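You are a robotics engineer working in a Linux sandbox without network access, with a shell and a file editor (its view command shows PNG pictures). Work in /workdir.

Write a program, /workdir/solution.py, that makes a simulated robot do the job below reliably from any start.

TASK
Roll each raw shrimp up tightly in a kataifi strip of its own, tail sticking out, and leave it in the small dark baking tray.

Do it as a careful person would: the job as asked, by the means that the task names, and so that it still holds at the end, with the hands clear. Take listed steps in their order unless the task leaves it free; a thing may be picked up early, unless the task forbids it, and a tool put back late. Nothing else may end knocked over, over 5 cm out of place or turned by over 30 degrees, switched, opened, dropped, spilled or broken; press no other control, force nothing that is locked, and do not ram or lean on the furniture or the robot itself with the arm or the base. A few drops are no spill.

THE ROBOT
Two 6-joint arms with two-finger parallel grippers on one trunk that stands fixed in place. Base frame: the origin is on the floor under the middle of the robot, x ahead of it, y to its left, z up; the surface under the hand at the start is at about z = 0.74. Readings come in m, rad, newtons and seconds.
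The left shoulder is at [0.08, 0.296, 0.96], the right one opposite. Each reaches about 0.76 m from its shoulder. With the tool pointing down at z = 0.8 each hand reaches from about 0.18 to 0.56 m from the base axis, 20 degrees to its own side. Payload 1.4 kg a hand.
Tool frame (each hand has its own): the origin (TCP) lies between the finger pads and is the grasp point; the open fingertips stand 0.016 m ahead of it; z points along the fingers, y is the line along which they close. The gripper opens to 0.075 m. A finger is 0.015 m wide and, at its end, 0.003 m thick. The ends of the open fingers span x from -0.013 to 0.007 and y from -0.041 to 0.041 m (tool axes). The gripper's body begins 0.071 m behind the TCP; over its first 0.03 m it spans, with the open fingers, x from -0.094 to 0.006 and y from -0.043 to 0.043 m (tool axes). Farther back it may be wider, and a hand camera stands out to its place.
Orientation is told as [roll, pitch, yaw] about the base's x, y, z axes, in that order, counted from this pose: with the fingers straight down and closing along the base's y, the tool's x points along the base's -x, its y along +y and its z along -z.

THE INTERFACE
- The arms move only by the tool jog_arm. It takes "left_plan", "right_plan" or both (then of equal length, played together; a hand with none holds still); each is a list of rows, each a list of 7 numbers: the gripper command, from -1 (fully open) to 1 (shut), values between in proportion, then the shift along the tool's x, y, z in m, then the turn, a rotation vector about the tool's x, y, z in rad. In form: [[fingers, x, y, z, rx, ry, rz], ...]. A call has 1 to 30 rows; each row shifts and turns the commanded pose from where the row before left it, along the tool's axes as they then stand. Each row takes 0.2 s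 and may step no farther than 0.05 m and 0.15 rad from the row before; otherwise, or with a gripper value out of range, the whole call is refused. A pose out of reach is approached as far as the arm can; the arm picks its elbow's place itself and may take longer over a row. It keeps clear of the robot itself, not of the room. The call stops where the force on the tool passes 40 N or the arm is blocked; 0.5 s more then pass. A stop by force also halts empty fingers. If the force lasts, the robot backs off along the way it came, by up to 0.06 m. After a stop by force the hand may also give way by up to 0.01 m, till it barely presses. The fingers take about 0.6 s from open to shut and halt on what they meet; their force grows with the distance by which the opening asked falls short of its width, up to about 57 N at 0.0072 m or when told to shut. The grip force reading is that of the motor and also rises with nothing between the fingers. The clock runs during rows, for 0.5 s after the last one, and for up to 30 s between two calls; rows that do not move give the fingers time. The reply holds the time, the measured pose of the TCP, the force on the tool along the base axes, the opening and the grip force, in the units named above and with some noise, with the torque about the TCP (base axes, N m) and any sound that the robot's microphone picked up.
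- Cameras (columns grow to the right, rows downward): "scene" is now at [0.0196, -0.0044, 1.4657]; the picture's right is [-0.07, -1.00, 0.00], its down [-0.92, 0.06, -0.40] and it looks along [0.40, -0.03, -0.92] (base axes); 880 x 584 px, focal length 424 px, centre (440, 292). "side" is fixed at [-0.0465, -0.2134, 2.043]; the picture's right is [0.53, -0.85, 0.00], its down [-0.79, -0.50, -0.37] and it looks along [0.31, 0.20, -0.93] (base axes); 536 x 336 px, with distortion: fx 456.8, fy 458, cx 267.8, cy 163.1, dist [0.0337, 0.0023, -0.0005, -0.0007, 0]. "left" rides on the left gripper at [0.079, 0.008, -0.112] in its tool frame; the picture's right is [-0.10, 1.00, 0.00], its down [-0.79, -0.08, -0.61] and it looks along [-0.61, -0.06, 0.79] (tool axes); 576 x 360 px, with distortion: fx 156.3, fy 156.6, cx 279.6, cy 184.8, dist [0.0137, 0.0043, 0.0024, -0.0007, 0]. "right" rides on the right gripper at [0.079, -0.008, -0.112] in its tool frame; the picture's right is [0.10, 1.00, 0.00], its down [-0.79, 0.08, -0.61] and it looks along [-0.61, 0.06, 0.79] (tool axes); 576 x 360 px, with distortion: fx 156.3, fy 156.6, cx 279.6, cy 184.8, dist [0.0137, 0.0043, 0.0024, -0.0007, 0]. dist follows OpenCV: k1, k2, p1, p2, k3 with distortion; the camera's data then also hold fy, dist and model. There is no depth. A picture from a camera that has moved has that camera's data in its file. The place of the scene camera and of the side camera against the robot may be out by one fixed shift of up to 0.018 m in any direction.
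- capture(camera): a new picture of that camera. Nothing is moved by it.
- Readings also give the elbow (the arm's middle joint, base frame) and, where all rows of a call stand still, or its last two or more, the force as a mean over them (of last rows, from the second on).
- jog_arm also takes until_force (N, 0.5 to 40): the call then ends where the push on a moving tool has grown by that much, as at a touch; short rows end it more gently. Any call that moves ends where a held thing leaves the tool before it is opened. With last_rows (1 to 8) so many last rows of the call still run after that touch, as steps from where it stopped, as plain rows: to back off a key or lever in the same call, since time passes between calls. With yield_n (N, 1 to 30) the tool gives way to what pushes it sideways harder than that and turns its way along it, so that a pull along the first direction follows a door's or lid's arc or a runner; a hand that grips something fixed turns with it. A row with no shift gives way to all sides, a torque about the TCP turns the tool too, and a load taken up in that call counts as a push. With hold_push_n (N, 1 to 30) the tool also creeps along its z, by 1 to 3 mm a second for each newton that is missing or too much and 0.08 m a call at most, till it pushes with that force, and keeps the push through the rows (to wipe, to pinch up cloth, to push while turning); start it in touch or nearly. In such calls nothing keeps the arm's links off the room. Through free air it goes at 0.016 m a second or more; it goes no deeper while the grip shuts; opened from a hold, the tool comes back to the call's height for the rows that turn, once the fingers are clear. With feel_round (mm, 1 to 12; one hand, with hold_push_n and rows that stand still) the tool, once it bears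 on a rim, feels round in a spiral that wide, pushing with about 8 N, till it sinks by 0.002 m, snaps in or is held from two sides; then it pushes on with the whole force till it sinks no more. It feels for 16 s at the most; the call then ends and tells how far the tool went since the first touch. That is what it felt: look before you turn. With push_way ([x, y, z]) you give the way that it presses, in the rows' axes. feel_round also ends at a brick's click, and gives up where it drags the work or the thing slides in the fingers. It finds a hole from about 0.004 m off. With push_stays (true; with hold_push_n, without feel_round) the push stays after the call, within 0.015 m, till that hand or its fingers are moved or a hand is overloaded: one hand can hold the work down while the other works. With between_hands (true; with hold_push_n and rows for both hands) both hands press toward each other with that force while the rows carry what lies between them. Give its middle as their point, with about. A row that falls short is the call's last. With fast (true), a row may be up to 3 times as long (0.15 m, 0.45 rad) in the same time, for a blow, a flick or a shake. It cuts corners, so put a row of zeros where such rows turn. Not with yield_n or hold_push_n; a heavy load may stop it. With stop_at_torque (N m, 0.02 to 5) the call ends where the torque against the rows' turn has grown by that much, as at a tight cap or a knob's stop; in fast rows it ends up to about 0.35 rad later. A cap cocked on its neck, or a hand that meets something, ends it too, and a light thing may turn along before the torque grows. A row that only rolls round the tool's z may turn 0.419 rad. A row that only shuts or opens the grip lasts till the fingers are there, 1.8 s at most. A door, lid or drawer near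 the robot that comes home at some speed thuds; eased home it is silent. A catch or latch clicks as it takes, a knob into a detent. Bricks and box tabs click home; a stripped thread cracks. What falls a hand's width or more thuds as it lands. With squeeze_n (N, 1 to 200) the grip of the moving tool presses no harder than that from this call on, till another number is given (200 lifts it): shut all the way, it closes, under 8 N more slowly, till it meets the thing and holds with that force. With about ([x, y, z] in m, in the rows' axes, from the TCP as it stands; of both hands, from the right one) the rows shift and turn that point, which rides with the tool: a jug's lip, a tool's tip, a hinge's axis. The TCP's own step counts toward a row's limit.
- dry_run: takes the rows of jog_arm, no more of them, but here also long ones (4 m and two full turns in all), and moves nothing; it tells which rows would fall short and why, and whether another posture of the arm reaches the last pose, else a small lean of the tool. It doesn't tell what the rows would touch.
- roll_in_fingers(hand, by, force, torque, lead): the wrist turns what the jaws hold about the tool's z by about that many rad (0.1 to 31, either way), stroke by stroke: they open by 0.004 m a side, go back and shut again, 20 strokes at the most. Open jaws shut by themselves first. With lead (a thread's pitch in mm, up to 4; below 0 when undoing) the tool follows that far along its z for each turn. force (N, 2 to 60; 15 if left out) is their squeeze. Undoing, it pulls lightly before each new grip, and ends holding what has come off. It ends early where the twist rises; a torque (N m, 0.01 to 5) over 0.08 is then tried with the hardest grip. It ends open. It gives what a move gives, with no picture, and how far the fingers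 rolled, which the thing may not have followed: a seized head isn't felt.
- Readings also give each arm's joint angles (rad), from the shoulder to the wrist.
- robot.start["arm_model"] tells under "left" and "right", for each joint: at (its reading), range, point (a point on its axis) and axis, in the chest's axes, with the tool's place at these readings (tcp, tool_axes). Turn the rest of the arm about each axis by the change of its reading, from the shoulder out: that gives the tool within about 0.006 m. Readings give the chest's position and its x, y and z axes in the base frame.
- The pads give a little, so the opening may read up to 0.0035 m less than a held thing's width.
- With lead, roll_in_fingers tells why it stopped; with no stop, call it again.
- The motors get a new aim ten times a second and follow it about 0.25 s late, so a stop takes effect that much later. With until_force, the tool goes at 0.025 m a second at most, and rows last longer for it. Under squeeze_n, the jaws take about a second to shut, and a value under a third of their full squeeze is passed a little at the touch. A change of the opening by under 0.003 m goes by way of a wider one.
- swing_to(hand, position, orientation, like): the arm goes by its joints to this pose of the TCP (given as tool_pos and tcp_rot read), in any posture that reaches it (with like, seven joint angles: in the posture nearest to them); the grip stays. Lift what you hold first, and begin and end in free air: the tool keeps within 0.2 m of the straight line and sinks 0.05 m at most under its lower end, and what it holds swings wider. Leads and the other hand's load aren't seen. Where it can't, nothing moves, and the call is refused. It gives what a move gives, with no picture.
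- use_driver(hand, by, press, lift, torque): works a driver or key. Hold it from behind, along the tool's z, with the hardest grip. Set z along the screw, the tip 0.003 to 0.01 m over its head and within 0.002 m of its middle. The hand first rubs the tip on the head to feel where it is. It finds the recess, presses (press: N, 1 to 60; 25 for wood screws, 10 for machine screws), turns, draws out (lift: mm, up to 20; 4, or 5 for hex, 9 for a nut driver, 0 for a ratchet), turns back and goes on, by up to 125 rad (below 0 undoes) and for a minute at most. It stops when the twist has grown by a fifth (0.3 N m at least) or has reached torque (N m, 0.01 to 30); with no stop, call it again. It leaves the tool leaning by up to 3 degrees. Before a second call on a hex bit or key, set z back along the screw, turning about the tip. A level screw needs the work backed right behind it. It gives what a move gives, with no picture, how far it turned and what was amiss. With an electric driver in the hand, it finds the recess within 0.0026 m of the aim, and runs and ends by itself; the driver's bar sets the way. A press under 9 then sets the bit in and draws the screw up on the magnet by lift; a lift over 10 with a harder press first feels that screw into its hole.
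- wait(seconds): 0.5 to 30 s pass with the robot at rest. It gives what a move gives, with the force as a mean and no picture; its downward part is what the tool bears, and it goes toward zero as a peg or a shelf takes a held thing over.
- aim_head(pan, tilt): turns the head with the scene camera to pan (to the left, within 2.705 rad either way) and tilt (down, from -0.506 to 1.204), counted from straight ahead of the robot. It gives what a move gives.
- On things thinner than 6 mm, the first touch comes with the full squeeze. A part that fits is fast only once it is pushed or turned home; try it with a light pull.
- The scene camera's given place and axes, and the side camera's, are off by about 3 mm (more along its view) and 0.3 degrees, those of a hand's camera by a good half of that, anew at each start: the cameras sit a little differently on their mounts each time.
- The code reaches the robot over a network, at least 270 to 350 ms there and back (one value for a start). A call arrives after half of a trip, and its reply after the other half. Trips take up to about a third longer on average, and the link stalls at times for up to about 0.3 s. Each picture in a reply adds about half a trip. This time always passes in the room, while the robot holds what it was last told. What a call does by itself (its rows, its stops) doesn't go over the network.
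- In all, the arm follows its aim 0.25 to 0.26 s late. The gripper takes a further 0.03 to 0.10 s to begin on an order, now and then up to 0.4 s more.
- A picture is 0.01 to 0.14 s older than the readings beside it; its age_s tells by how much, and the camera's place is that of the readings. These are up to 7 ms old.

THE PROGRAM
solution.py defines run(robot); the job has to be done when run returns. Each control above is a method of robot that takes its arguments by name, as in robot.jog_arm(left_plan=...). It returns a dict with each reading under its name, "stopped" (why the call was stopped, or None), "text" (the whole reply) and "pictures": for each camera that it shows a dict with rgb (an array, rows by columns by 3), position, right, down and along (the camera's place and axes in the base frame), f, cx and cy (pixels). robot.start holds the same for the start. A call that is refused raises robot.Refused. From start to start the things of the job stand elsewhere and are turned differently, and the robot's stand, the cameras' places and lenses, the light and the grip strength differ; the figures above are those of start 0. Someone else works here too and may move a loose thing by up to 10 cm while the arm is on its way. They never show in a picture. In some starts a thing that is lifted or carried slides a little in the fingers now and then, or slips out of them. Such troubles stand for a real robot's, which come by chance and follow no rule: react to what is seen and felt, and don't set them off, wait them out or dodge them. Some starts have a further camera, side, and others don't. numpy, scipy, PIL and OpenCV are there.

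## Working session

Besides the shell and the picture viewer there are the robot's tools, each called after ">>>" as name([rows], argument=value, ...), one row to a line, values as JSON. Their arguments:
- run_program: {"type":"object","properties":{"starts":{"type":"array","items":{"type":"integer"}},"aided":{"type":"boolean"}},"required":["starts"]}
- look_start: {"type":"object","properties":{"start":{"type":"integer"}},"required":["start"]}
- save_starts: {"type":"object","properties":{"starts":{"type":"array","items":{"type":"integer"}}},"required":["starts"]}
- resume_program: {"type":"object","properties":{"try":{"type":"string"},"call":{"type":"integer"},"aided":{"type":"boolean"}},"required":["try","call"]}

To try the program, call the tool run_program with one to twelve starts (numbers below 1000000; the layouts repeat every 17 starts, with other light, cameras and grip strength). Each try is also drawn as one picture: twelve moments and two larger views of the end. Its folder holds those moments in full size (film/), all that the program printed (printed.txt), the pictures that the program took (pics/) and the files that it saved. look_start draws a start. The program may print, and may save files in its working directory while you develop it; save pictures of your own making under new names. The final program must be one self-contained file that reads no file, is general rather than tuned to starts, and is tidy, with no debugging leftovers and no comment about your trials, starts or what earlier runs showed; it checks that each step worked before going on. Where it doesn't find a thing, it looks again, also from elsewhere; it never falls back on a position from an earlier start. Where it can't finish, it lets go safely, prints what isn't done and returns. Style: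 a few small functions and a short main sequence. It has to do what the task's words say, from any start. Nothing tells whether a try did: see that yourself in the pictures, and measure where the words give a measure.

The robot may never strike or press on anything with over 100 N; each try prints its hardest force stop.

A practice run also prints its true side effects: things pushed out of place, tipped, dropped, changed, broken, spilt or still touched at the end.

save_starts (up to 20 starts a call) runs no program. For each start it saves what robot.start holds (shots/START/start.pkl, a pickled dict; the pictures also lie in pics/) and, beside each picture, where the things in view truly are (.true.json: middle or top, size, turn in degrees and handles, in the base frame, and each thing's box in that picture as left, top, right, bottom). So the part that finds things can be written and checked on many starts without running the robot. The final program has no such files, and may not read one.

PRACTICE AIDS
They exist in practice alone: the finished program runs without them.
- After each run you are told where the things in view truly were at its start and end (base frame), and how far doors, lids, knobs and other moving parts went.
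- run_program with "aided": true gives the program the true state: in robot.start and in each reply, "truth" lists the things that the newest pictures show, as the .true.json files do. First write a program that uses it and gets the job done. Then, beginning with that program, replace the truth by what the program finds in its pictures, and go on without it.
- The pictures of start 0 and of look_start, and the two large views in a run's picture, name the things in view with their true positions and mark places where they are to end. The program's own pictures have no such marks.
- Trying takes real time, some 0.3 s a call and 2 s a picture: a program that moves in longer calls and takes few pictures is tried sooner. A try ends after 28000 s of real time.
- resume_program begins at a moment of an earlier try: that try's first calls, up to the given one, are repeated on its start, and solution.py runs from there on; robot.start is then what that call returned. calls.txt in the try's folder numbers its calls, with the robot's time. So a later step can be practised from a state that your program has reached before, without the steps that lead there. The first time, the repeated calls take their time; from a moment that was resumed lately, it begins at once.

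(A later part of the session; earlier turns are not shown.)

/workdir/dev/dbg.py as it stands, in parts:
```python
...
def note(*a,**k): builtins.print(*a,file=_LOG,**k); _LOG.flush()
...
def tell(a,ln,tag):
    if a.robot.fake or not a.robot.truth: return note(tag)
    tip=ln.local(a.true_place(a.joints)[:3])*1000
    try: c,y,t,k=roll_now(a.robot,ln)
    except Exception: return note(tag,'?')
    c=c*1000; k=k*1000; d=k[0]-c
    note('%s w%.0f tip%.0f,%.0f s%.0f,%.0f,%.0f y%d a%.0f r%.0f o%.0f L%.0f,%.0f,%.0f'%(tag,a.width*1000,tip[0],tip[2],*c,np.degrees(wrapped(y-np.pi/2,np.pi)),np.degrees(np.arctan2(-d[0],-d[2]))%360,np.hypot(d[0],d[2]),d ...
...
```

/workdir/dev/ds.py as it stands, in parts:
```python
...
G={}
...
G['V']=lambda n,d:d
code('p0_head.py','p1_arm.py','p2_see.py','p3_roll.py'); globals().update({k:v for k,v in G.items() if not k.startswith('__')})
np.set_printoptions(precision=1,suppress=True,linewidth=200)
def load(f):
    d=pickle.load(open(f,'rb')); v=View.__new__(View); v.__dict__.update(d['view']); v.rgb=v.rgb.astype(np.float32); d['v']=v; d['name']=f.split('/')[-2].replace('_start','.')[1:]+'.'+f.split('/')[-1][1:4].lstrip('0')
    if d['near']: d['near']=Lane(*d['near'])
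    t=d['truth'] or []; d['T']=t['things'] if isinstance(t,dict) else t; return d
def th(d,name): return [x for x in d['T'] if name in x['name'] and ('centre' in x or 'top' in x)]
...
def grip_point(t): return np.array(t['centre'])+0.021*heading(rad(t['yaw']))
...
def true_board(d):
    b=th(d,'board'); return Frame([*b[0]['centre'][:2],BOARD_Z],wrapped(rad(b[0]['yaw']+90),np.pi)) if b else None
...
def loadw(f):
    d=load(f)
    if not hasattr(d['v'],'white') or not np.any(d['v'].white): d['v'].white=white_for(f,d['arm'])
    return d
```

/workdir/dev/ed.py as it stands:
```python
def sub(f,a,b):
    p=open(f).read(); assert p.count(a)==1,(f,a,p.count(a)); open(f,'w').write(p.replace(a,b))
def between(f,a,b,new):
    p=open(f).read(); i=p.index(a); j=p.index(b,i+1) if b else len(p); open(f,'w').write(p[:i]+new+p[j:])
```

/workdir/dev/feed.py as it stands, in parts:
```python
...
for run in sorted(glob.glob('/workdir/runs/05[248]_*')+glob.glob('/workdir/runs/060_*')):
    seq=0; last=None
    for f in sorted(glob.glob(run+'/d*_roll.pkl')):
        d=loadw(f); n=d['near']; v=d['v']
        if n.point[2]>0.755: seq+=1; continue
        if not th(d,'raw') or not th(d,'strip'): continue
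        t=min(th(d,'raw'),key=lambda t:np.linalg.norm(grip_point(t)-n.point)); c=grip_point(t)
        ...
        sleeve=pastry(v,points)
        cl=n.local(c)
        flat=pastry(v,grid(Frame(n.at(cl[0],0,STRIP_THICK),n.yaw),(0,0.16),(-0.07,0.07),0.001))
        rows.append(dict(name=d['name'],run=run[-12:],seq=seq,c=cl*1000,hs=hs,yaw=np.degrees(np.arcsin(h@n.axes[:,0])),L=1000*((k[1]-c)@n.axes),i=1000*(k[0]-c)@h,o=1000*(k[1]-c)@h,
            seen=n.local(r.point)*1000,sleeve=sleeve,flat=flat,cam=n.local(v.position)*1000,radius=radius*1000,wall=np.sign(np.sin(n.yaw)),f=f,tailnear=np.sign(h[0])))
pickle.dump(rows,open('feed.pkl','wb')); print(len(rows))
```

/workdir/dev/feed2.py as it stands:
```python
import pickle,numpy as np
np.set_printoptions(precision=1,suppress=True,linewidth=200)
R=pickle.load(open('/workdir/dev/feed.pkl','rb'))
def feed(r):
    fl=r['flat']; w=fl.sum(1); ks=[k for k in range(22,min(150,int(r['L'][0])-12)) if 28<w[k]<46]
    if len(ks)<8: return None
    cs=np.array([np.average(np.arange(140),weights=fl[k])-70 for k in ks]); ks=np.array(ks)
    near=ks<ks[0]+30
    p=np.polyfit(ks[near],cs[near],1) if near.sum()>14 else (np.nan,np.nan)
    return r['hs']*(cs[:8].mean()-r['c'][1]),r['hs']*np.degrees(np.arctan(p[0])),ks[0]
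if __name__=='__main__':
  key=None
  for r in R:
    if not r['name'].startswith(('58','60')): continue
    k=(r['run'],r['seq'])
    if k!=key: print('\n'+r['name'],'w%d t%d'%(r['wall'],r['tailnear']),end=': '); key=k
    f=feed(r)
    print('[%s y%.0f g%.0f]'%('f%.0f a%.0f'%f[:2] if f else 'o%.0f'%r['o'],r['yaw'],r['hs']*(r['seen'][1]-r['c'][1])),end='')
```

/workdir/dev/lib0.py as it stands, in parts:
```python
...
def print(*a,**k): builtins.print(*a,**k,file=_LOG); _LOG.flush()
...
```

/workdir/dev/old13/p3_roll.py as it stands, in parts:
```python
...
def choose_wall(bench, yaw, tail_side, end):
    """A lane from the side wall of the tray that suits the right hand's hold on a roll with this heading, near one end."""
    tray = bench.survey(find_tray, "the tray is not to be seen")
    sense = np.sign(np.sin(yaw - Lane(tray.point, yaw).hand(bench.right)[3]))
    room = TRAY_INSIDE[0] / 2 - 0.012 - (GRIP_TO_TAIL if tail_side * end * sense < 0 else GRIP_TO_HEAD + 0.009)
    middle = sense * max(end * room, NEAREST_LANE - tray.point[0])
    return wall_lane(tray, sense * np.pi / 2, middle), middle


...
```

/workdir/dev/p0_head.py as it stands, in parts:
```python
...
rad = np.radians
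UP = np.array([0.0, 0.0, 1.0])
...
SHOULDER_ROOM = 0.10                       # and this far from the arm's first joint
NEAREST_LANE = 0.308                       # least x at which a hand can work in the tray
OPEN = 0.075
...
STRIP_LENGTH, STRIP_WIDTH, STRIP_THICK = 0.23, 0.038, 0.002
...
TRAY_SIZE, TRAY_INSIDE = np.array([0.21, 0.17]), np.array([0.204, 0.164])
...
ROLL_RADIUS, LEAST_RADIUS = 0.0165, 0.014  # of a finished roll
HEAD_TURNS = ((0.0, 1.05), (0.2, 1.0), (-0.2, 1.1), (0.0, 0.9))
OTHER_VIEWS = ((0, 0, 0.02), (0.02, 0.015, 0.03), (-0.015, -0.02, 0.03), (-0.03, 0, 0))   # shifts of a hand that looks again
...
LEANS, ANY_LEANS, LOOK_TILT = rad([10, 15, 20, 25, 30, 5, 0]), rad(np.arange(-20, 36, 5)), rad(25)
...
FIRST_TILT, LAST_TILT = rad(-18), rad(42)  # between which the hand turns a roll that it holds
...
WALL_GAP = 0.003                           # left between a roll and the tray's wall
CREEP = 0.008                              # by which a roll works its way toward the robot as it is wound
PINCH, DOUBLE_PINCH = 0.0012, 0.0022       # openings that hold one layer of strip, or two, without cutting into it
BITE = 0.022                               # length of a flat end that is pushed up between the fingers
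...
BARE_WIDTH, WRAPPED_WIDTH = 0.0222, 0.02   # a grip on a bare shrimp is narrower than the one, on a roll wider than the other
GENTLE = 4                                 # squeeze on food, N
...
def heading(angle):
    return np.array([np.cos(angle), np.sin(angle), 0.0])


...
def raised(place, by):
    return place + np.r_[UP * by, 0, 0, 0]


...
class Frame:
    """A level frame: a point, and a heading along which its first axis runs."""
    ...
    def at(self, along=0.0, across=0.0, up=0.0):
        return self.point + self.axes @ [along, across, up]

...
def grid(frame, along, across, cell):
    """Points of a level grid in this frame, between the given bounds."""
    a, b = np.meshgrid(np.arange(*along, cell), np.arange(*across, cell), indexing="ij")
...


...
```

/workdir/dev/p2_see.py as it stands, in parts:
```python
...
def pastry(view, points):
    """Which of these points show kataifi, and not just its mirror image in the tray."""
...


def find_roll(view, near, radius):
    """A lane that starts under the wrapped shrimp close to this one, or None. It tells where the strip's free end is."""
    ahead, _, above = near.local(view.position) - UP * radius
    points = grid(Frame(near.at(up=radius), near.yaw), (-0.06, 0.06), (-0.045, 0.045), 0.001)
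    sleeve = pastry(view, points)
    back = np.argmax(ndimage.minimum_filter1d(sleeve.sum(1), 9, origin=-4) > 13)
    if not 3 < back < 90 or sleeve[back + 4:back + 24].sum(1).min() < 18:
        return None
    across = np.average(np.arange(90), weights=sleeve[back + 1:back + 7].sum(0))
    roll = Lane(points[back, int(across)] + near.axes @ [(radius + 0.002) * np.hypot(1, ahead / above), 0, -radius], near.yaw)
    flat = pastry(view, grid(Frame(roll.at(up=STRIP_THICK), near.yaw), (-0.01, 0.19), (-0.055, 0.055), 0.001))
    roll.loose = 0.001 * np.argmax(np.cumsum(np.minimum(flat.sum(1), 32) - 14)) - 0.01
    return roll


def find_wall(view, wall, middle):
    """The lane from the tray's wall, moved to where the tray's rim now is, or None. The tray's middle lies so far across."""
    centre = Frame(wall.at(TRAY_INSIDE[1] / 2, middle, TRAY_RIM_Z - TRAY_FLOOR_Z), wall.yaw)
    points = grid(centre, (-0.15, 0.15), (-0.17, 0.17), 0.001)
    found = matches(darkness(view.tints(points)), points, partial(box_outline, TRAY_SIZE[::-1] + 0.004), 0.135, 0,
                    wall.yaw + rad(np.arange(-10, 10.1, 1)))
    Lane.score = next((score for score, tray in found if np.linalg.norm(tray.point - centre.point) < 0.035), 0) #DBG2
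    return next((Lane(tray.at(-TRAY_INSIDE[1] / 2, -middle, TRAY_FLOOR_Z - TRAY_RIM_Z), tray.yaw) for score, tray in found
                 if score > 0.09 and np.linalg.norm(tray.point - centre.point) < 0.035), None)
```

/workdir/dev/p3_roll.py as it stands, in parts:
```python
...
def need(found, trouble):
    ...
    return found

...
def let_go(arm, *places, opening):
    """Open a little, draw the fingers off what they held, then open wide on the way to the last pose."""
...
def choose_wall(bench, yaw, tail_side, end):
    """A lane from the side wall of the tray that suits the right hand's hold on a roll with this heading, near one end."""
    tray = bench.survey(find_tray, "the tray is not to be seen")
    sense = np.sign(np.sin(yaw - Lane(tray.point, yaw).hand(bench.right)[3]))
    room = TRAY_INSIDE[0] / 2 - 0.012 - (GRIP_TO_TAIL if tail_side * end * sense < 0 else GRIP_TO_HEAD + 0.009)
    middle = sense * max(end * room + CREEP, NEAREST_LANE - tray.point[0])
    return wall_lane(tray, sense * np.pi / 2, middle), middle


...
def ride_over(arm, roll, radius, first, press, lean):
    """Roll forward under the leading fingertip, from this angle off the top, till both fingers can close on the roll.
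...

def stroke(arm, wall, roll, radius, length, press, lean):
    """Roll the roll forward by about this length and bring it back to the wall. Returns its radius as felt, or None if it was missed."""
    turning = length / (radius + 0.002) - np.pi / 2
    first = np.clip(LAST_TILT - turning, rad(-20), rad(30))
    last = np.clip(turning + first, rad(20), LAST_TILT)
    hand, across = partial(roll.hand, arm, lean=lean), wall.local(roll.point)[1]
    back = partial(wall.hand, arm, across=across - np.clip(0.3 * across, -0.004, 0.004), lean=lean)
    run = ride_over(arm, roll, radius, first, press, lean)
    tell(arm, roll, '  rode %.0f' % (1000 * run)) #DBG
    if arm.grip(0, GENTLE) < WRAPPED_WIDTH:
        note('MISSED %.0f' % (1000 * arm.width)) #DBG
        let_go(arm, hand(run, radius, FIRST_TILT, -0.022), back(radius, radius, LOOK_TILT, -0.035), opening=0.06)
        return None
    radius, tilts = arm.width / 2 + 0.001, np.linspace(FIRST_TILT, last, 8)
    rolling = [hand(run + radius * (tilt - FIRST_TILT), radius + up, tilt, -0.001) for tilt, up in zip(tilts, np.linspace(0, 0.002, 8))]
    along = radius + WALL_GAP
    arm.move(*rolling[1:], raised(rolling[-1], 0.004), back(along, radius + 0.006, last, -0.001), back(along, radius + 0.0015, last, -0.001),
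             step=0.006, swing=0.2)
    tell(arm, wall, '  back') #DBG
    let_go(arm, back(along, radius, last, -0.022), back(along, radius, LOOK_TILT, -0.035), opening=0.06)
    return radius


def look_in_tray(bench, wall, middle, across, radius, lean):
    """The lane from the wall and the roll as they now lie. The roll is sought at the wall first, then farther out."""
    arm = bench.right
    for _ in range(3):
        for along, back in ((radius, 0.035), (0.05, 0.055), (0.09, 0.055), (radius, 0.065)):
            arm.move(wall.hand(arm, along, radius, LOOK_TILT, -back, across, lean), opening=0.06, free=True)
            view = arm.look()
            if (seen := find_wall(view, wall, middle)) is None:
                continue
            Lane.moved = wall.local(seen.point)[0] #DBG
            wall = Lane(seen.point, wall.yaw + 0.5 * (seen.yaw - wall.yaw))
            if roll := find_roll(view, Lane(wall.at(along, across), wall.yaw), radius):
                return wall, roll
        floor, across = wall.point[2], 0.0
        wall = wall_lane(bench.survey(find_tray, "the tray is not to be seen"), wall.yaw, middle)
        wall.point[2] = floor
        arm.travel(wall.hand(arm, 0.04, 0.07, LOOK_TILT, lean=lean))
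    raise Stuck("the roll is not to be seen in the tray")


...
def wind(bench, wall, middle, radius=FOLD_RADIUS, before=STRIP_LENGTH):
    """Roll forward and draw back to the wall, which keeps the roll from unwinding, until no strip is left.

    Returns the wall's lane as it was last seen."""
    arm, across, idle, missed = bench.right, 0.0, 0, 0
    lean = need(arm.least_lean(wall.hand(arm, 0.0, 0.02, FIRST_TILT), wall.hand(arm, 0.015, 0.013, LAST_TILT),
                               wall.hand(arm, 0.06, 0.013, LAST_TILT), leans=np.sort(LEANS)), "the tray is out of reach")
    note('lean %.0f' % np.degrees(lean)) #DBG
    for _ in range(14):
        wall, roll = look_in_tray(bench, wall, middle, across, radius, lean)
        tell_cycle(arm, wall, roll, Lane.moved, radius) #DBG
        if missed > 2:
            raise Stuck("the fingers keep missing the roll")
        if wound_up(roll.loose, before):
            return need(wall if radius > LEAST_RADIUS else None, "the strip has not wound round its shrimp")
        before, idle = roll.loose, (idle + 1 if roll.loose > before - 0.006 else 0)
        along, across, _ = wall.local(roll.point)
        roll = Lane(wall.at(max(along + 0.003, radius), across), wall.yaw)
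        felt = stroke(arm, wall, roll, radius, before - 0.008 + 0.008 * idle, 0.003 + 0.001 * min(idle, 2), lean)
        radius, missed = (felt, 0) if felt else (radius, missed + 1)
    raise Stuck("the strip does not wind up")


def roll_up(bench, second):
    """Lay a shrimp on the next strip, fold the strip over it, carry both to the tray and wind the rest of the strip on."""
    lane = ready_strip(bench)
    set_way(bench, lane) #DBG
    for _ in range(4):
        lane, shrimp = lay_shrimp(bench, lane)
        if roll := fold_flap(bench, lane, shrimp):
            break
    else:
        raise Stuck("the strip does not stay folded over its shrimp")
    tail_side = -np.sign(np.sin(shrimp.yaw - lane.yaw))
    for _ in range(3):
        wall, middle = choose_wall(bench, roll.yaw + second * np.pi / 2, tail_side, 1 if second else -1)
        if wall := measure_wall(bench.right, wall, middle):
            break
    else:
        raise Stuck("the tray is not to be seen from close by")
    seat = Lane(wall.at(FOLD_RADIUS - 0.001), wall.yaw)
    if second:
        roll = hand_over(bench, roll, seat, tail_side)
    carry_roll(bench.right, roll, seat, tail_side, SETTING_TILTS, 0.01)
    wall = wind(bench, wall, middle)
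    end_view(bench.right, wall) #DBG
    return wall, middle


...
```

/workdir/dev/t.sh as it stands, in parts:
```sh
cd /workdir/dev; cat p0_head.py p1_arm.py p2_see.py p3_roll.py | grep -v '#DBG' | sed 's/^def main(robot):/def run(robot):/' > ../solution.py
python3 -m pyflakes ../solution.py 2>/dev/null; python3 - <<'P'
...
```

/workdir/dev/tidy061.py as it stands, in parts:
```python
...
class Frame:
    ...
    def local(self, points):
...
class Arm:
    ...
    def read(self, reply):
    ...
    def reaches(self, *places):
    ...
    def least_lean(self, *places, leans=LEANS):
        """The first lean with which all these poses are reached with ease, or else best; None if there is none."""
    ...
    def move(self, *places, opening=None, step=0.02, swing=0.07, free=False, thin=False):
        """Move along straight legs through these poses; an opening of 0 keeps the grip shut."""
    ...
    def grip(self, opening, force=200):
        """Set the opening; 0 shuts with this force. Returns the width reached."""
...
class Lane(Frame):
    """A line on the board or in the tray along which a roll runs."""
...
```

```bash
cd /workdir/dev; python3 - <<'P'
s=open('feed.py').read()
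s=s.replace("    seq=0; last=None\n","""    seq=0; last=None
    sc=[load(f) for f in sorted(glob.glob(run+'/d*_scene.pkl'))[:3]]; sc=[(d['found'][0]-true_board(d).point)*[1,1,0] for d in sc if true_board(d) and d.get('found')]
    if not sc: continue
    off=sc[-1]
""").replace("cl=n.local(c)\n","cl=n.local(c+off)\n")
open('feed.py','w').write(s)
P
python3 feed.py; python3 feed2.py; cat > feed3.py <<'P'
from feed2 import *
D=[]
for a,b in zip(R,R[1:]):
    if (a['run'],a['seq'])!=(b['run'],b['seq']) or a['wall']!=b['wall']: continue
    fa,fb=feed(a),feed(b)
    if not fa or not fb or np.isnan(fa[1]) or not 5<a['L'][0]-b['L'][0]: continue
    g=a['hs']*(a['seen'][1]-a['c'][1])
    D.append((fb[0]-fa[0],g,fa[0],fa[1],a['yaw'],a['tailnear'],a['wall'],a['L'][0]-b['L'][0],a['hs']*a['seen'][1],b['yaw']))
D=np.array(D); print('\n',len(D),D.mean(0),D.std(0))
names='g f ang yaw tailnear wall dL seen'.split()
def reg(y,cols):
    A=np.c_[np.ones(len(D)),D[:,[1+names.index(c) for c in cols]]]; w=np.linalg.lstsq(A,y,rcond=None)[0]; res=y-A@w; se=np.sqrt(np.diag(np.linalg.inv(A.T@A)))*res.std()
    print(' '.join('%s %.2f±%.2f'%x for x in zip(['1']+cols,w,se)),'res %.2f of %.2f'%(res.std(),y.std()))
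for cols in (['g'],['f'],['g','f'],['ang','yaw'],['g','f','ang','yaw'],names): reg(D[:,0],cols)
print('yaw after'); reg(D[:,-1],names)
for t in (1,-1):
    k=D[:,5]==t; print(t,k.sum(),D[k].mean(0))
P
python3 feed3.py
```

```text
536

58.153.18 w1 t-1: [f1 a3 y1 g-9][f0 a-4 y5 g-1][f3 a-1 y10 g-10][o11 y9 g-4][o10 y8 g-9][o11 y-0 g-3]
58.153.45 w-1 t1: [f-1 a-3 y1 g13][f-1 a-1 y4 g4][f-0 a-2 y8 g6][o4 y7 g8][o3 y3 g7][o12 y-3 g1]
58.154.22 w1 t-1: [f10 a3 y-1 g8][f3 a-15 y1 g10][f0 a8 y4 g2][o-3 y6 g-2][o-1 y3 g1]
58.154.50 w-1 t-1: [f1 a-0 y2 g-12][f-1 a-4 y1 g-4][f0 a-7 y-0 g-8][f3 a3 y1 g-5][o6 y5 g-8][o6 y1 g-3][o7 y2 g-0][o-2 y-7 g10]
58.156.17 w1 t1: [f-5 a-2 y1 g6][f-0 a2 y7 g-5][f5 a-11 y10 g0][o11 y1 g11]
58.156.66 w-1 t1: [f0 a-2 y2 g9][f1 a-10 y4 g3][f1 a-4 y5 g7][f1 a-1 y0 g7][f1 a0 y4 g7][f0 anan y6 g7][o1 y1 g8][o12 y-1 g10]
58.158.24 w1 t-1: [f4 a7 y7 g-9][f5 a-4 y9 g1][f5 a4 y6 g-4][f14 anan y2 g-1][o16 y4 g5]
58.158.54 w-1 t1: [f2 a-7 y3 g7][f7 a5 y-7 g11][f5 a9 y-7 g13][o11 y1 g13][o1 y10 g4][o16 y3 g4]
58.159.22 w1 t-1: [f-1 a9 y-3 g-5][f1 a7 y-6 g-4][f-2 a-5 y4 g-3][f-4 a6 y5 g-13][o-4 y3 g-6][o-3 y3 g-11][o-3 y-4 g-10]
58.159.61 w-1 t1: [f-6 a-4 y-0 g10][f-3 a-4 y-1 g1][f-5 a-1 y4 g4][f-2 a6 y4 g2][o-2 y-0 g7][o-3 y-4 g-9]
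58.161.20 w1 t1: [f-3 a-9 y0 g9][f1 a1 y25 g-4][f10 anan y3 g5][o30 y15 g2][o28 y6 g14]
58.161.79 w1 t1: [o27 y8 g15]
58.162.25 w1 t1: [f-9 a-4 y-3 g6][f-6 a2 y2 g-6][f-10 a4 y2 g-4][o1 y6 g-3][o-1 y7 g-5]
58.162.53 w-1 t1: [f-4 a-2 y-3 g6][f-6 a-2 y-0 g1][f-9 a-6 y4 g3][o-9 y5 g-5][o-10 y-3 g-5][o-1 y7 g-6]
58.163.17 w1 t-1: [f-2 a6 y5 g-13][f-4 a-4 y-1 g-2][f-7 a-4 y7 g-9][f-10 anan y11 g-14][o-7 y-1 g-9]
58.163.42 w-1 t-1: [f1 a-0 y-4 g-4][f-3 a-3 y5 g-7][f-3 a-4 y2 g-5][f-2 a-7 y2 g-8][f-3 anan y2 g-11][o0 y10 g-10][o-7 y-1 g-7]
58.164.20 w1 t-1: [f2 a7 y1 g-6][f2 a-7 y7 g1][f1 a12 y7 g-6][f4 a-4 y7 g-7][o7 y2 g1]
58.164.54 w-1 t1: [f-2 a-4 y1 g13][f-2 a-1 y-9 g7][f-3 a3 y1 g16][o-0 y3 g4][o-4 y3 g9][o7 y2 g1]
58.166.18 w1 t-1: [f5 a1 y1 g-3][f4 a-4 y5 g-0][f5 a1 y7 g-4][f6 a-3 y7 g-2][o12 y1 g3]
58.166.43 w-1 t1: [f-1 a-3 y1 g7][f-2 a-8 y13 g0][f-2 a-7 y-5 g10][f-5 a0 y2 g3][f-5 a1 y-1 g4][o-2 y1 g10][o11 y5 g2]
58.167.32 w1 t-1: [f7 a-4 y-2 g-3][f5 a-7 y9 g5][f8 a9 y4 g-3][f11 anan y4 g0][o12 y9 g-5][o13 y2 g6]
58.167.106 w-1 t-1: [f4 anan y6 g-14][o-2 y-5 g-8][o-6 y-7 g-9][o13 y2 g7]
58.169.17 w1 t1: [f-12 a-9 y-0 g-1][f-3 a3 y4 g-6][f4 anan y13 g-3][o16 y9 g0][o20 y4 g15]
58.169.45 w-1 t1: [f-4 a-7 y-4 g7][f-5 a-3 y-3 g7][f-9 a-4 y0 g0][f-12 a-5 y2 g3][f-11 anan y1 g-1][o-12 y-3 g-4][o20 y4 g12]
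60.216.21 w1 t1: [f-10 a-3 y0 g2][f-7 a1 y-1 g4][f-7 a4 y-3 g1][f-8 a-1 y0 g0][f-9 a-4 y2 g-0][o-10 y4 g-1][o-10 y3 g1]
60.216.54 w-1 t-1: [f-7 a-7 y3 g-14][f-8 a-8 y9 g-19][f-3 a-7 y1 g-18][o1 y2 g-13][o7 y1 g-4][o-10 y3 g-1]
60.221.18 w1 t1: [f-9 a-4 y3 g3][f-9 a0 y-4 g-1][f-7 a-1 y-1 g3][f-4 a3 y5 g-0][o8 y2 g1][o9 y5 g9]
60.221.46 w-1 t1: [f-1 a-7 y4 g8][f-2 a-3 y10 g7][f-2 a-5 y6 g8][o-0 y2 g4][o-1 y0 g7][o9 y6 g5]
60.222.21 w1 t1: [f-9 a-2 y8 g-5][f-5 a-1 y7 g-1][f-1 a6 y4 g-2][f1 a1 y6 g5][o8 y12 g-1][o14 y11 g10][o12 y20 g-4]
60.222.54 w-1 t-1: [f0 a-4 y3 g-10][f-3 a-2 y4 g-12][f2 a-9 y6 g-10][o6 y10 g-12][o10 y7 g-7][o12 y20 g-9]
60.223.23 w1 t1: [f-1 a-7 y2 g11][f3 a2 y6 g4][f10 a-7 y-1 g11][f12 anan y2 g16][o15 y8 g13][o14 y4 g22]
60.223.58 w-1 t1: [f3 a-1 y2 g19][f5 a5 y-9 g16][f10 a3 y17 g11][o21 y8 g26][o15 y-1 g24][o16 y-10 g39][o13 y4 g20]
60.224.18 w1 t-1: [f2 a3 y-1 g-2][f-0 a1 y4 g-8][f-2 a-6 y9 g-4][f-2 a-1 y1 g-5][o-7 y5 g-2][o-7 y5 g-10]
60.224.47 w-1 t-1: [f1 a-1 y-1 g-9][f-7 a-5 y5 g-8][f-4 a-2 y3 g-12][f-5 a-7 y7 g-13][o1 y3 g-9][o-7 y5 g-8]
60.225.18 w1 t1: [f3 a-4 y7 g9][f9 a-1 y2 g8][f15 a-1 y6 g11][f18 anan y10 g13][o24 y9 g14]
60.225.44 w-1 t1: [f4 a-3 y6 g10][f6 a-16 y3 g12][f8 a-1 y12 g3][f11 a-2 y4 g17][o12 y3 g14][o14 y14 g10][o24 y10 g14]
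60.226.21 w1 t1: [f-2 a-11 y4 g5][f0 a1 y7 g4][f7 a3 y5 g3][f12 a-11 y2 g11][o13 y4 g10][o17 y10 g12][o15 y6 g9]
60.226.56 w-1 t1: [f-0 a-5 y-3 g14][f-6 a-6 y1 g3][f-5 a-2 y3 g8][f-7 anan y3 g-0][o-10 y-0 g-1][o15 y6 g9]
60.227.21 w1 t-1: [f0 a1 y-5 g-5][f-4 a-3 y-2 g3][f-7 a12 y5 g-11][f-2 anan y1 g-10][o-5 y-2 g-3]
60.227.50 w-1 t-1: [f3 a-3 y1 g3][f1 a3 y2 g-2][f2 a-3 y5 g-4][o-0 y2 g7][o0 y3 g-13][o2 y3 g1][o-5 y-2 g-2]
60.230.21 w1 t1: [f-3 a-14 y6 g4][f-0 a2 y7 g-4][f5 a-15 y9 g2][o17 y6 g10][o18 y12 g-2][o19 y5 g15]
60.230.52 w-1 t-1: [f3 a0 y-4 g-4][f2 a-4 y4 g-1][f4 a-7 y4 g-4][f5 a-9 y6 g-3][o12 y8 g2][o19 y5 g14]
60.231.18 w1 t1: [f6 a-0 y-1 g14][f17 a6 y10 g10][f25 anan y6 g16][o30 y8 g12][o31 y19 g12][o27 y12 g11]
60.231.46 w-1 t-1: [f-7 a-0 y-1 g-15][f-10 a-6 y4 g-12][f-10 a-7 y5 g-15][f-11 anan y4 g-17][o-5 y8 g-12][o27 y13 g9]
60.235.18 w1 t1: [f2 a-8 y3 g12][f9 a1 y8 g2][f14 a-11 y3 g11][o18 y7 g14][o15 y13 g9]
60.235.44 w-1 t-1: [f-2 a-0 y2 g-17][f-4 a-4 y4 g-7][f-4 a-9 y7 g-11][o5 y4 g-9][o7 y2 g-5][o15 y13 g8]
60.245.22 w1 t-1: [f-2 a-4 y-6 g-7][f-4 a-7 y0 g-2][f-7 a12 y2 g-7][f-5 a7 y4 g-8][o-1 y6 g-10][o-0 y4 g-9]
60.245.53 w-1 t1: [f-15 a-8 y-7 g9][f-20 a-3 y-5 g5][f-25 a5 y-6 g18][f-32 a5 y9 g-8][f-33 a14 y2 g-5][o-35 y-7 g-19][o-35 y-10 g-14][o-0 y4 g-10]
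 249 [ 0.4  0.3 -2.3 -1.5  1.6  0.   0.  30.6 -1.2  3.1] [3.5 8.6 7.3 5.6 4.3 1.  1.  8.8 8.4 4.6]
1 0.37±0.22 g 0.06±0.03 res 3.46 of 3.51
1 0.70±0.22 f 0.14±0.03 res 3.36 of 3.51
1 0.67±0.22 g 0.03±0.03 f 0.13±0.03 res 3.35 of 3.51
1 -0.05±0.22 ang 0.08±0.04 yaw 0.35±0.05 res 3.14 of 3.51
1 -0.00±0.22 g 0.10±0.02 f 0.04±0.03 ang 0.09±0.04 yaw 0.37±0.05 res 2.99 of 3.51
1 0.01±0.62 g -0.17±0.04 f 0.21±0.03 ang 0.15±0.03 yaw 0.28±0.04 tailnear 2.49±0.28 wall 0.17±0.17 dL 0.03±0.02 seen 0.14±0.03 res 2.57 of 3.51
yaw after
1 3.33±1.02 g -0.05±0.06 f 0.19±0.05 ang 0.01±0.06 yaw 0.16±0.07 tailnear 0.34±0.46 wall 0.35±0.29 dL 0.00±0.03 seen 0.06±0.04 res 4.26 of 4.56
1 129 [ 1.3  5.5 -3.6 -2.1  1.1  1.  -0.2 30.4 -1.4  2.8]
-1 120 [-0.6 -5.3 -0.8 -1.   2.1 -1.   0.3 30.8 -1.   3.5]
```

```bash
cd /workdir/dev; cat > feed4.py <<'P'
from feed2 import *
from scipy import ndimage
rows=[]
for r in R:
    s=r['sleeve']; f=feed(r)
    back=np.argmax(ndimage.minimum_filter1d(s.sum(1), 9, origin=-4) > 13)
    cam=r['cam']; par=-cam[1]/(cam[2]-r['radius'])
    est=[np.average(np.arange(90),weights=s[back+a:back+b].sum(0))-45 for a,b in ((1,7),(4,12),(6,16),(8,20),(4,20),(12,22))]
    wid=s[back+8:back+20].sum(1).mean()
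    fl=r['flat']; L=int(min(r['L'][0],140))
    far=np.average(np.arange(140),weights=fl[25:L].sum(0))-70 if L>35 and fl[25:L].sum()>100 else np.nan
    ftrue=f[0] if f else (r['o'] if r['L'][0]<45 else np.nan)
    rows.append((r['hs'],r['c'][1],r['i'],ftrue,r['yaw'],par,wid,far,r['tailnear'],r['L'][0],r['o'],*est))
D=np.array(rows); D=D[~np.isnan(D[:,3])]
hs,c,i,f,yaw,par,wid,far,t,L,o=D[:,:11].T; est=D[:,11:]
sg=np.sign(par); print(len(D),'par',np.abs(par).mean(),np.abs(par).std())
mid=c+hs*(i+f)/2
for k in range(est.shape[1]):
    e=est[:,k]-mid
    A=np.c_[par,yaw*hs]; w=np.linalg.lstsq(A,e,rcond=None)[0]; w1=np.linalg.lstsq(A[:,:1],e,rcond=None)[0]
    g=hs*(est[:,k]-w1[0]*par-c)
    print(k,w.round(2),'res %.1f'%np.std(e-A[:,:1]@w1),'| finger vs shrimp mean %.1f sd %.1f'%(g.mean(),g.std()),np.percentile(g,[0,1,5,95,99,100]))
    ok=~np.isnan(far)
    v=hs*(far-(est[:,k]-w1[0]*par))
    print('    veer mean %.1f sd %.1f corr f-i %.2f corr f %.2f corr o %.2f'%(v[ok].mean(),v[ok].std(),np.corrcoef(v[ok],(f-i)[ok])[0,1],np.corrcoef(v[ok],f[ok])[0,1],np.corrcoef(v[ok],o[ok])[0,1]), 'by t',[v[ok&(t==x)].mean().round(1) for x in (1,-1)],[(f-i)[ok&(t==x)].mean().round(1) for x in (1,-1)])
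print('width vs |f-i|',np.polyfit(np.abs(f-i),wid,1),np.corrcoef(np.abs(f-i),wid)[0,1])
P
python3 feed4.py
```

```text
534 par 0.5949025778860632 0.11447127613771985
0 [10.1 -0.4] res 5.1 | finger vs shrimp mean -0.2 sd 7.1 [-27.7 -17.5 -11.4  11.7  15.5  28.2]
    veer mean -2.2 sd 7.7 corr f-i 0.67 corr f 0.62 corr o 0.74 by t [np.float64(-2.4), np.float64(-2.0)] [np.float64(-3.8), np.float64(-2.7)]
1 [10.4 -0.2] res 4.3 | finger vs shrimp mean -0.0 sd 6.7 [-27.5 -16.8 -11.2  11.2  15.6  25.8]
    veer mean -2.3 sd 7.2 corr f-i 0.68 corr f 0.62 corr o 0.67 by t [np.float64(-2.5), np.float64(-2.0)] [np.float64(-3.8), np.float64(-2.7)]
2 [11.1 -0.1] res 4.2 | finger vs shrimp mean -0.1 sd 6.7 [-29.4 -16.9 -11.2  10.8  14.5  21.7]
    veer mean -2.2 sd 7.1 corr f-i 0.68 corr f 0.63 corr o 0.65 by t [np.float64(-2.6), np.float64(-1.8)] [np.float64(-3.8), np.float64(-2.7)]
3 [11.6 -0.1] res 4.3 | finger vs shrimp mean -0.2 sd 6.6 [-31.1 -16.3 -11.2  11.   14.7  18.6]
    veer mean -2.2 sd 7.0 corr f-i 0.69 corr f 0.64 corr o 0.67 by t [np.float64(-2.5), np.float64(-1.7)] [np.float64(-3.8), np.float64(-2.7)]
4 [11.2 -0.2] res 4.2 | finger vs shrimp mean -0.2 sd 6.6 [-29.8 -16.3 -11.   10.9  14.1  20. ]
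    veer mean -2.2 sd 7.0 corr f-i 0.70 corr f 0.64 corr o 0.68 by t [np.float64(-2.5), np.float64(-1.8)] [np.float64(-3.8), np.float64(-2.7)]
5 [12.  -0.2] res 4.4 | finger vs shrimp mean -0.4 sd 6.6 [-32.2 -16.9 -11.1  10.9  14.7  18.9]
    veer mean -2.1 sd 7.0 corr f-i 0.70 corr f 0.65 corr o 0.70 by t [np.float64(-2.5), np.float64(-1.6)] [np.float64(-3.8), np.float64(-2.7)]
width vs |f-i| [ 0.5 48. ] 0.5349407097750458
```

```bash
cd /workdir/dev; mkdir -p old14; cp p?_*.py old14/; python3 - <<'P'
from ed import *
between('p2_see.py','def find_roll(','def find_wall(','''def find_roll(view, near, radius):
    """A lane that starts under the wrapped shrimp close to this one, or None.

    It tells how long the strip's loose part is, and the angle by which that veers off the lane."""
    ahead, aside, above = near.local(view.position) - UP * radius
    points = grid(Frame(near.at(up=radius), near.yaw), (-0.06, 0.06), (-0.045, 0.045), 0.001)
    sleeve = pastry(view, points)
    back = np.argmax(ndimage.minimum_filter1d(sleeve.sum(1), 9, origin=-4) > 13)
    if not 3 < back < 90 or sleeve[back + 4:back + 24].sum(1).min() < 18:
        return None
    middle = round(ndimage.center_of_mass(sleeve[back + 4:back + 20])[1])
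    to_axis = [(radius + 0.002) * np.hypot(1, ahead / above), SLEEVE_BULGE * aside / above, -radius]
    roll = Lane(points[back, middle] + near.axes @ to_axis, near.yaw)
    points = grid(Frame(roll.at(up=STRIP_THICK), near.yaw), (-0.01, 0.19), (-0.055, 0.055), 0.001)
    flat = pastry(view, points)
    filled = np.cumsum(np.minimum(flat.sum(1), 32) - 14)
    gap = np.argmax(np.r_[np.maximum.accumulate(filled) - filled > 200, True])
    end = np.argmax(filled[:gap])
    feed = roll.local(points[35:min(end, 85)][flat[35:min(end, 85)]])
    roll.loose, roll.veer = 0.001 * end - 0.01, feed[:, 1].mean() / 0.05 if len(feed) > 300 else 0.0
    return roll


''')
sub('p0_head.py','HEAD_TURNS =','SLEEVE_BULGE = 0.011                       # of the side of a roll that a hand\'s camera sees, over its axis\nHEAD_TURNS =')
P
grep -n "def find_roll" -A26 p2_see.py | tail -8
cat > feed5.py <<'P'
from ds import *
import pickle
from feed2 import R,feed
G['Lane']=Lane
rows=[]
for r in R:
    d=loadw(r['f']); n=d['near']; x=find_roll(d['v'],n,*d['args']); f=feed(r)
    rows.append((r['L'][0],1000*x.loose,r['hs']*(1000*n.local(x.point)[1]-r['c'][1]),r['hs']*x.veer*50,(f[0] if f else np.nan),r['o'],r['i'],r['tailnear'],r['wall']))
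    if abs(rows[-1][1]-rows[-1][0]-5)>14 and (r['L'][0]>30 or rows[-1][1]>35): print('%s %.0f/%.0f'%(r['name'],*rows[-1][:2]),end='; ')
D=np.array(rows); L,l,g,v,f,o,i,t,w=D.T
print('\ng',[(g[t==x].mean().round(1),g[t==x].std().round(1)) for x in (1,-1)])
k=(v!=0)&~np.isnan(f); print(k.sum(),'veer',v[k].mean(),v[k].std(),[(v[k&(t==a)&(w==b)].mean().round(1)) for a in (1,-1) for b in (1,-1)])
A=np.c_[np.ones(k.sum()),f[k],o[k],i[k],t[k],(t*w)[k]]; c=np.linalg.lstsq(A,v[k],rcond=None)[0]; print(c.round(2).tolist(),np.std(v[k]-A@c),np.corrcoef(v[k],(f+o)[k])[0,1])
# on the board
B=[]
for run in sorted(glob.glob('/workdir/runs/058_*')+glob.glob('/workdir/runs/060_*')):
    sc=[load(f) for f in sorted(glob.glob(run+'/d*_scene.pkl'))[:3]]; off=[(d['found'][0]-true_board(d).point)*[1,1,0] for d in sc if true_board(d) and d.get('found')][-1]
    for f in sorted(glob.glob(run+'/d*_roll.pkl')):
        d=load(f); n=d['near']
        if n.point[2]<0.755 or not d['found'] or not th(d,'raw'): continue
        x=find_roll(d['v'],n,*d['args']); t=min(th(d,'raw'),key=lambda t:np.linalg.norm(grip_point(t)-n.point)); c=grip_point(t)+off
        if np.linalg.norm((c-n.point)[:2])>0.04: continue
        s=-np.sign(n.local(d['v'].position)[1]); hs=np.sign(heading(rad(t['yaw']))@n.axes[:,1])
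        B.append((s*1000*((d['found'][0]-c)@n.axes[:,1]),s*1000*((x.point-c)@n.axes[:,1]),s*hs))
B=np.array(B)
for x in (1,-1): print('board',x,(B[:,2]==x).sum(),B[B[:,2]==x].mean(0),B[B[:,2]==x].std(0))
P
python3 feed5.py
```

```text
163-    roll.loose, roll.veer = 0.001 * end - 0.01, feed[:, 1].mean() / 0.05 if len(feed) > 300 else 0.0
164-    return roll
165-
166-
167-def find_wall(view, wall, middle):
168-    """The lane from the tray's wall, moved to where the tray's rim now is, or None. The tray's middle lies so far across."""
169-    centre = Frame(wall.at(TRAY_INSIDE[1] / 2, middle, TRAY_RIM_Z - TRAY_FLOOR_Z), wall.yaw)
170-    points = grid(centre, (-0.15, 0.15), (-0.17, 0.17), 0.001)
52.75.49 150/176; 52.75.51 108/158; 52.80.53 116/163; 54.104.52 142/166; 54.105.49 92/112; 54.108.53 143/165; 54.108.55 140/168; 54.108.57 120/166; 54.108.59 97/161; 54.109.48 117/161; 58.154.52 111/134; 58.156.66 142/167; 58.167.110 3/41; 60.216.54 147/170; 60.216.56 107/171; 60.222.54 148/167; 60.222.56 112/166; 60.230.52 144/170; 60.230.54 108/161; 60.231.46 138/167; 60.231.48 102/161; 60.235.44 138/160; 60.235.46 98/151; 
g [(np.float64(-0.0), np.float64(6.5)), (np.float64(-0.5), np.float64(6.8))]
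347 veer -1.828457721479433 6.081528689649499 [np.float64(0.8), np.float64(-4.7), np.float64(-2.1), np.float64(0.9)]
[-0.34, 0.26, 0.18, -0.2, -1.04, 0.73] 3.7608124755789007 0.7117750820855084
board 1 67 [ 2.9 -0.1  1. ] [3.6 3.5 0. ]
board -1 54 [ 2.7 -0.7 -1. ] [4.  3.7 0. ]
```

```bash
cd /workdir/dev; python3 - <<'P'
from ed import *
between('p3_roll.py','def stroke(','def look_in_tray(','''def stroke_poses(arm, lane, lean=0.0):
    """The extreme poses of a stroke that starts under this lane's first point."""
    return [lane.hand(arm, along, up, tilt, lean=lean)
            for along, up, tilt in ((-0.015, 0.02, FIRST_TILT), (0.0, 0.013, LAST_TILT), (0.045, 0.013, LAST_TILT))]


def steered(arm, lane, veer, lean):
    """The lane, turned toward a strip that veers off it, so that the layers come to lie on one another."""
    lanes = (Lane(lane.point, lane.yaw + share * np.clip(veer, -MOST_STEER, MOST_STEER)) for share in (1, 0.5))
    return next((turned for turned in lanes if arm.reaches(*stroke_poses(arm, turned, lean))), lane)


def stroke(arm, wall, roll, radius, length, press, lean):
    """Roll the roll forward by about this length and bring it back to the wall. Returns its radius as felt, or None if it was missed."""
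    turning = length / (radius + 0.002) - np.pi / 2
    first = np.clip(LAST_TILT - turning, rad(-20), rad(30))
    last = np.clip(turning + first, rad(20), LAST_TILT)
    run = ride_over(arm, roll, radius, first, press, lean)
    tell(arm, roll, '  rode %.0f' % (1000 * run)) #DBG
    across = np.clip(wall.local(roll.at(run + radius * (last - FIRST_TILT)))[1], -LANE_PLAY, LANE_PLAY)
    hand, back = (partial(lane.hand, arm, lean=lean) for lane in (roll, Lane(wall.at(WALL_GAP, across), roll.yaw)))
    if arm.grip(0, GENTLE) < WRAPPED_WIDTH:
        note('MISSED %.0f' % (1000 * arm.width)) #DBG
        let_go(arm, hand(run, radius, FIRST_TILT, -0.022), back(radius, radius, LOOK_TILT, -0.035), opening=0.06)
        return None
    radius, tilts = arm.width / 2 + 0.001, np.linspace(FIRST_TILT, last, 8)
    rolling = [hand(run + radius * (tilt - FIRST_TILT), radius + up, tilt, -0.001) for tilt, up in zip(tilts, np.linspace(0, 0.002, 8))]
    arm.move(*rolling[1:], raised(rolling[-1], 0.004), back(radius, radius + 0.006, last, -0.001), back(radius, radius + 0.0015, last, -0.001),
             step=0.006, swing=0.2)
    tell(arm, wall, '  back') #DBG
    let_go(arm, back(radius, radius, last, -0.022), back(radius, radius, LOOK_TILT, -0.035), opening=0.06)
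    return radius


''')
sub('p3_roll.py','''    lean = need(arm.least_lean(wall.hand(arm, 0.0, 0.02, FIRST_TILT), wall.hand(arm, 0.015, 0.013, LAST_TILT),
                               wall.hand(arm, 0.06, 0.013, LAST_TILT), leans=np.sort(LEANS)), "the tray is out of reach")
''','''    lean = need(arm.least_lean(*stroke_poses(arm, Lane(wall.at(0.015), wall.yaw)), leans=np.sort(LEANS)), "the tray is out of reach")
''')
sub('p3_roll.py','''        roll = Lane(wall.at(max(along + 0.003, radius), across), wall.yaw)
        felt = stroke(arm, wall, roll, radius,''','''        lane = steered(arm, Lane(wall.at(max(along + 0.003, radius), across), wall.yaw), roll.veer, lean)
        note('  steer %.0f %.0f' % tuple(np.degrees([roll.veer, lane.yaw - wall.yaw]))) #DBG
        felt = stroke(arm, wall, lane, radius,''')
sub('p3_roll.py','''        radius, missed = (felt, 0) if felt else (radius, missed + 1)
''','''        radius, missed = (felt, 0) if felt else (radius, missed + 1)
        across = np.clip(across, -LANE_PLAY, LANE_PLAY)
''')
sub('p3_roll.py','max(end * room + CREEP, NEAREST_LANE','max(end * room, NEAREST_LANE')
sub('p3_roll.py','room = TRAY_INSIDE[0] / 2 - 0.012 -','room = TRAY_INSIDE[0] / 2 - LANE_PLAY -')
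sub('p0_head.py','CREEP = 0.008                              # by which a roll works its way toward the robot as it is wound\n','LANE_PLAY, MOST_STEER = 0.014, rad(10)     # by which a roll may stray and be turned from its lane as it is wound\n')
sub('p0_head.py','NEAREST_LANE = 0.308 ','NEAREST_LANE = 0.314 ')
sub('p3_roll.py','SETTING_TILTS, 0.01)','SETTING_TILTS, 0.005)')
P
cat stub.py | head -60; cat v3.py
```

```text
def find_board(view):
    bd=things(SPY[0],'board')[0]; return Frame([*bd['centre'][:2],BOARD_Z],wrapped(rad(bd['yaw']+90),np.pi))
_S=[]
def find_strips(view,board):
    if not _S: _S.extend(sorted([Lane([*k.mean(0)[:2],BOARD_Z],np.arctan2(*(k[1]-k[0])[1::-1])) for k in {tuple(strip_ends(s).mean(0).round(2)):strip_ends(s) for s in things(SPY[0],'strip')}.values()],key=lambda s:s.point[1]))
    return list(_S)
_rs=ready_strip
def ready_strip(bench):
    r=_rs(bench); _S.pop(0); return r
def find_tray(view,board):
    t=things(SPY[0],'tray')[0]; return Frame([*t.get('centre',t.get('top'))[:2],TRAY_FLOOR_Z],wrapped(rad(t['yaw']+90),np.pi))
_used=[]
def find_bare_shrimps(view,board):
    c=sorted(things(SPY[0],'raw'),key=lambda t:t['centre'][0])[len(_used)%2:]; _used.append(1)
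    return [(0.7,Frame([*grip_point(t)[:2],COUNTER_Z+0.003],rad(t['yaw']))) for t in c]
def find_shrimp(view,near,swing): return near
def find_end(view,lane,reach=0): return Lane(lane.at(max(reach-0.03,0)),lane.yaw)
def find_roll(view,near,radius):
    r=Lane(near.point,near.yaw); _N[0]+=1; r.loose=0.0; r.aside=0; return r
def find_wall(view,wall,middle): return wall
def strip_white(view,strips): return np.zeros(3)
Arm.learn_from=lambda a,v,b: (a.sightings.append((a.joints,v)),100)[1]
_cal=calibrate
def calibrate(arm,board,strips):
    r=_cal(arm,board,strips); g=np.random.default_rng(int(board.point[0]*1e4)+arm.side+int(os.environ.get('SEED',0)))
    if os.environ.get('SEED'): arm.error[3:6]=rad(g.choice([-6,6],3)); arm.error[6:8]=g.normal(0,0.004,2)
    return r
LEAST_RADIUS=0
_cw=choose_wall
def choose_wall(bench,yaw,tail_side,end): return _cw(bench,yaw,int(os.environ.get('TS',tail_side)),end)
```

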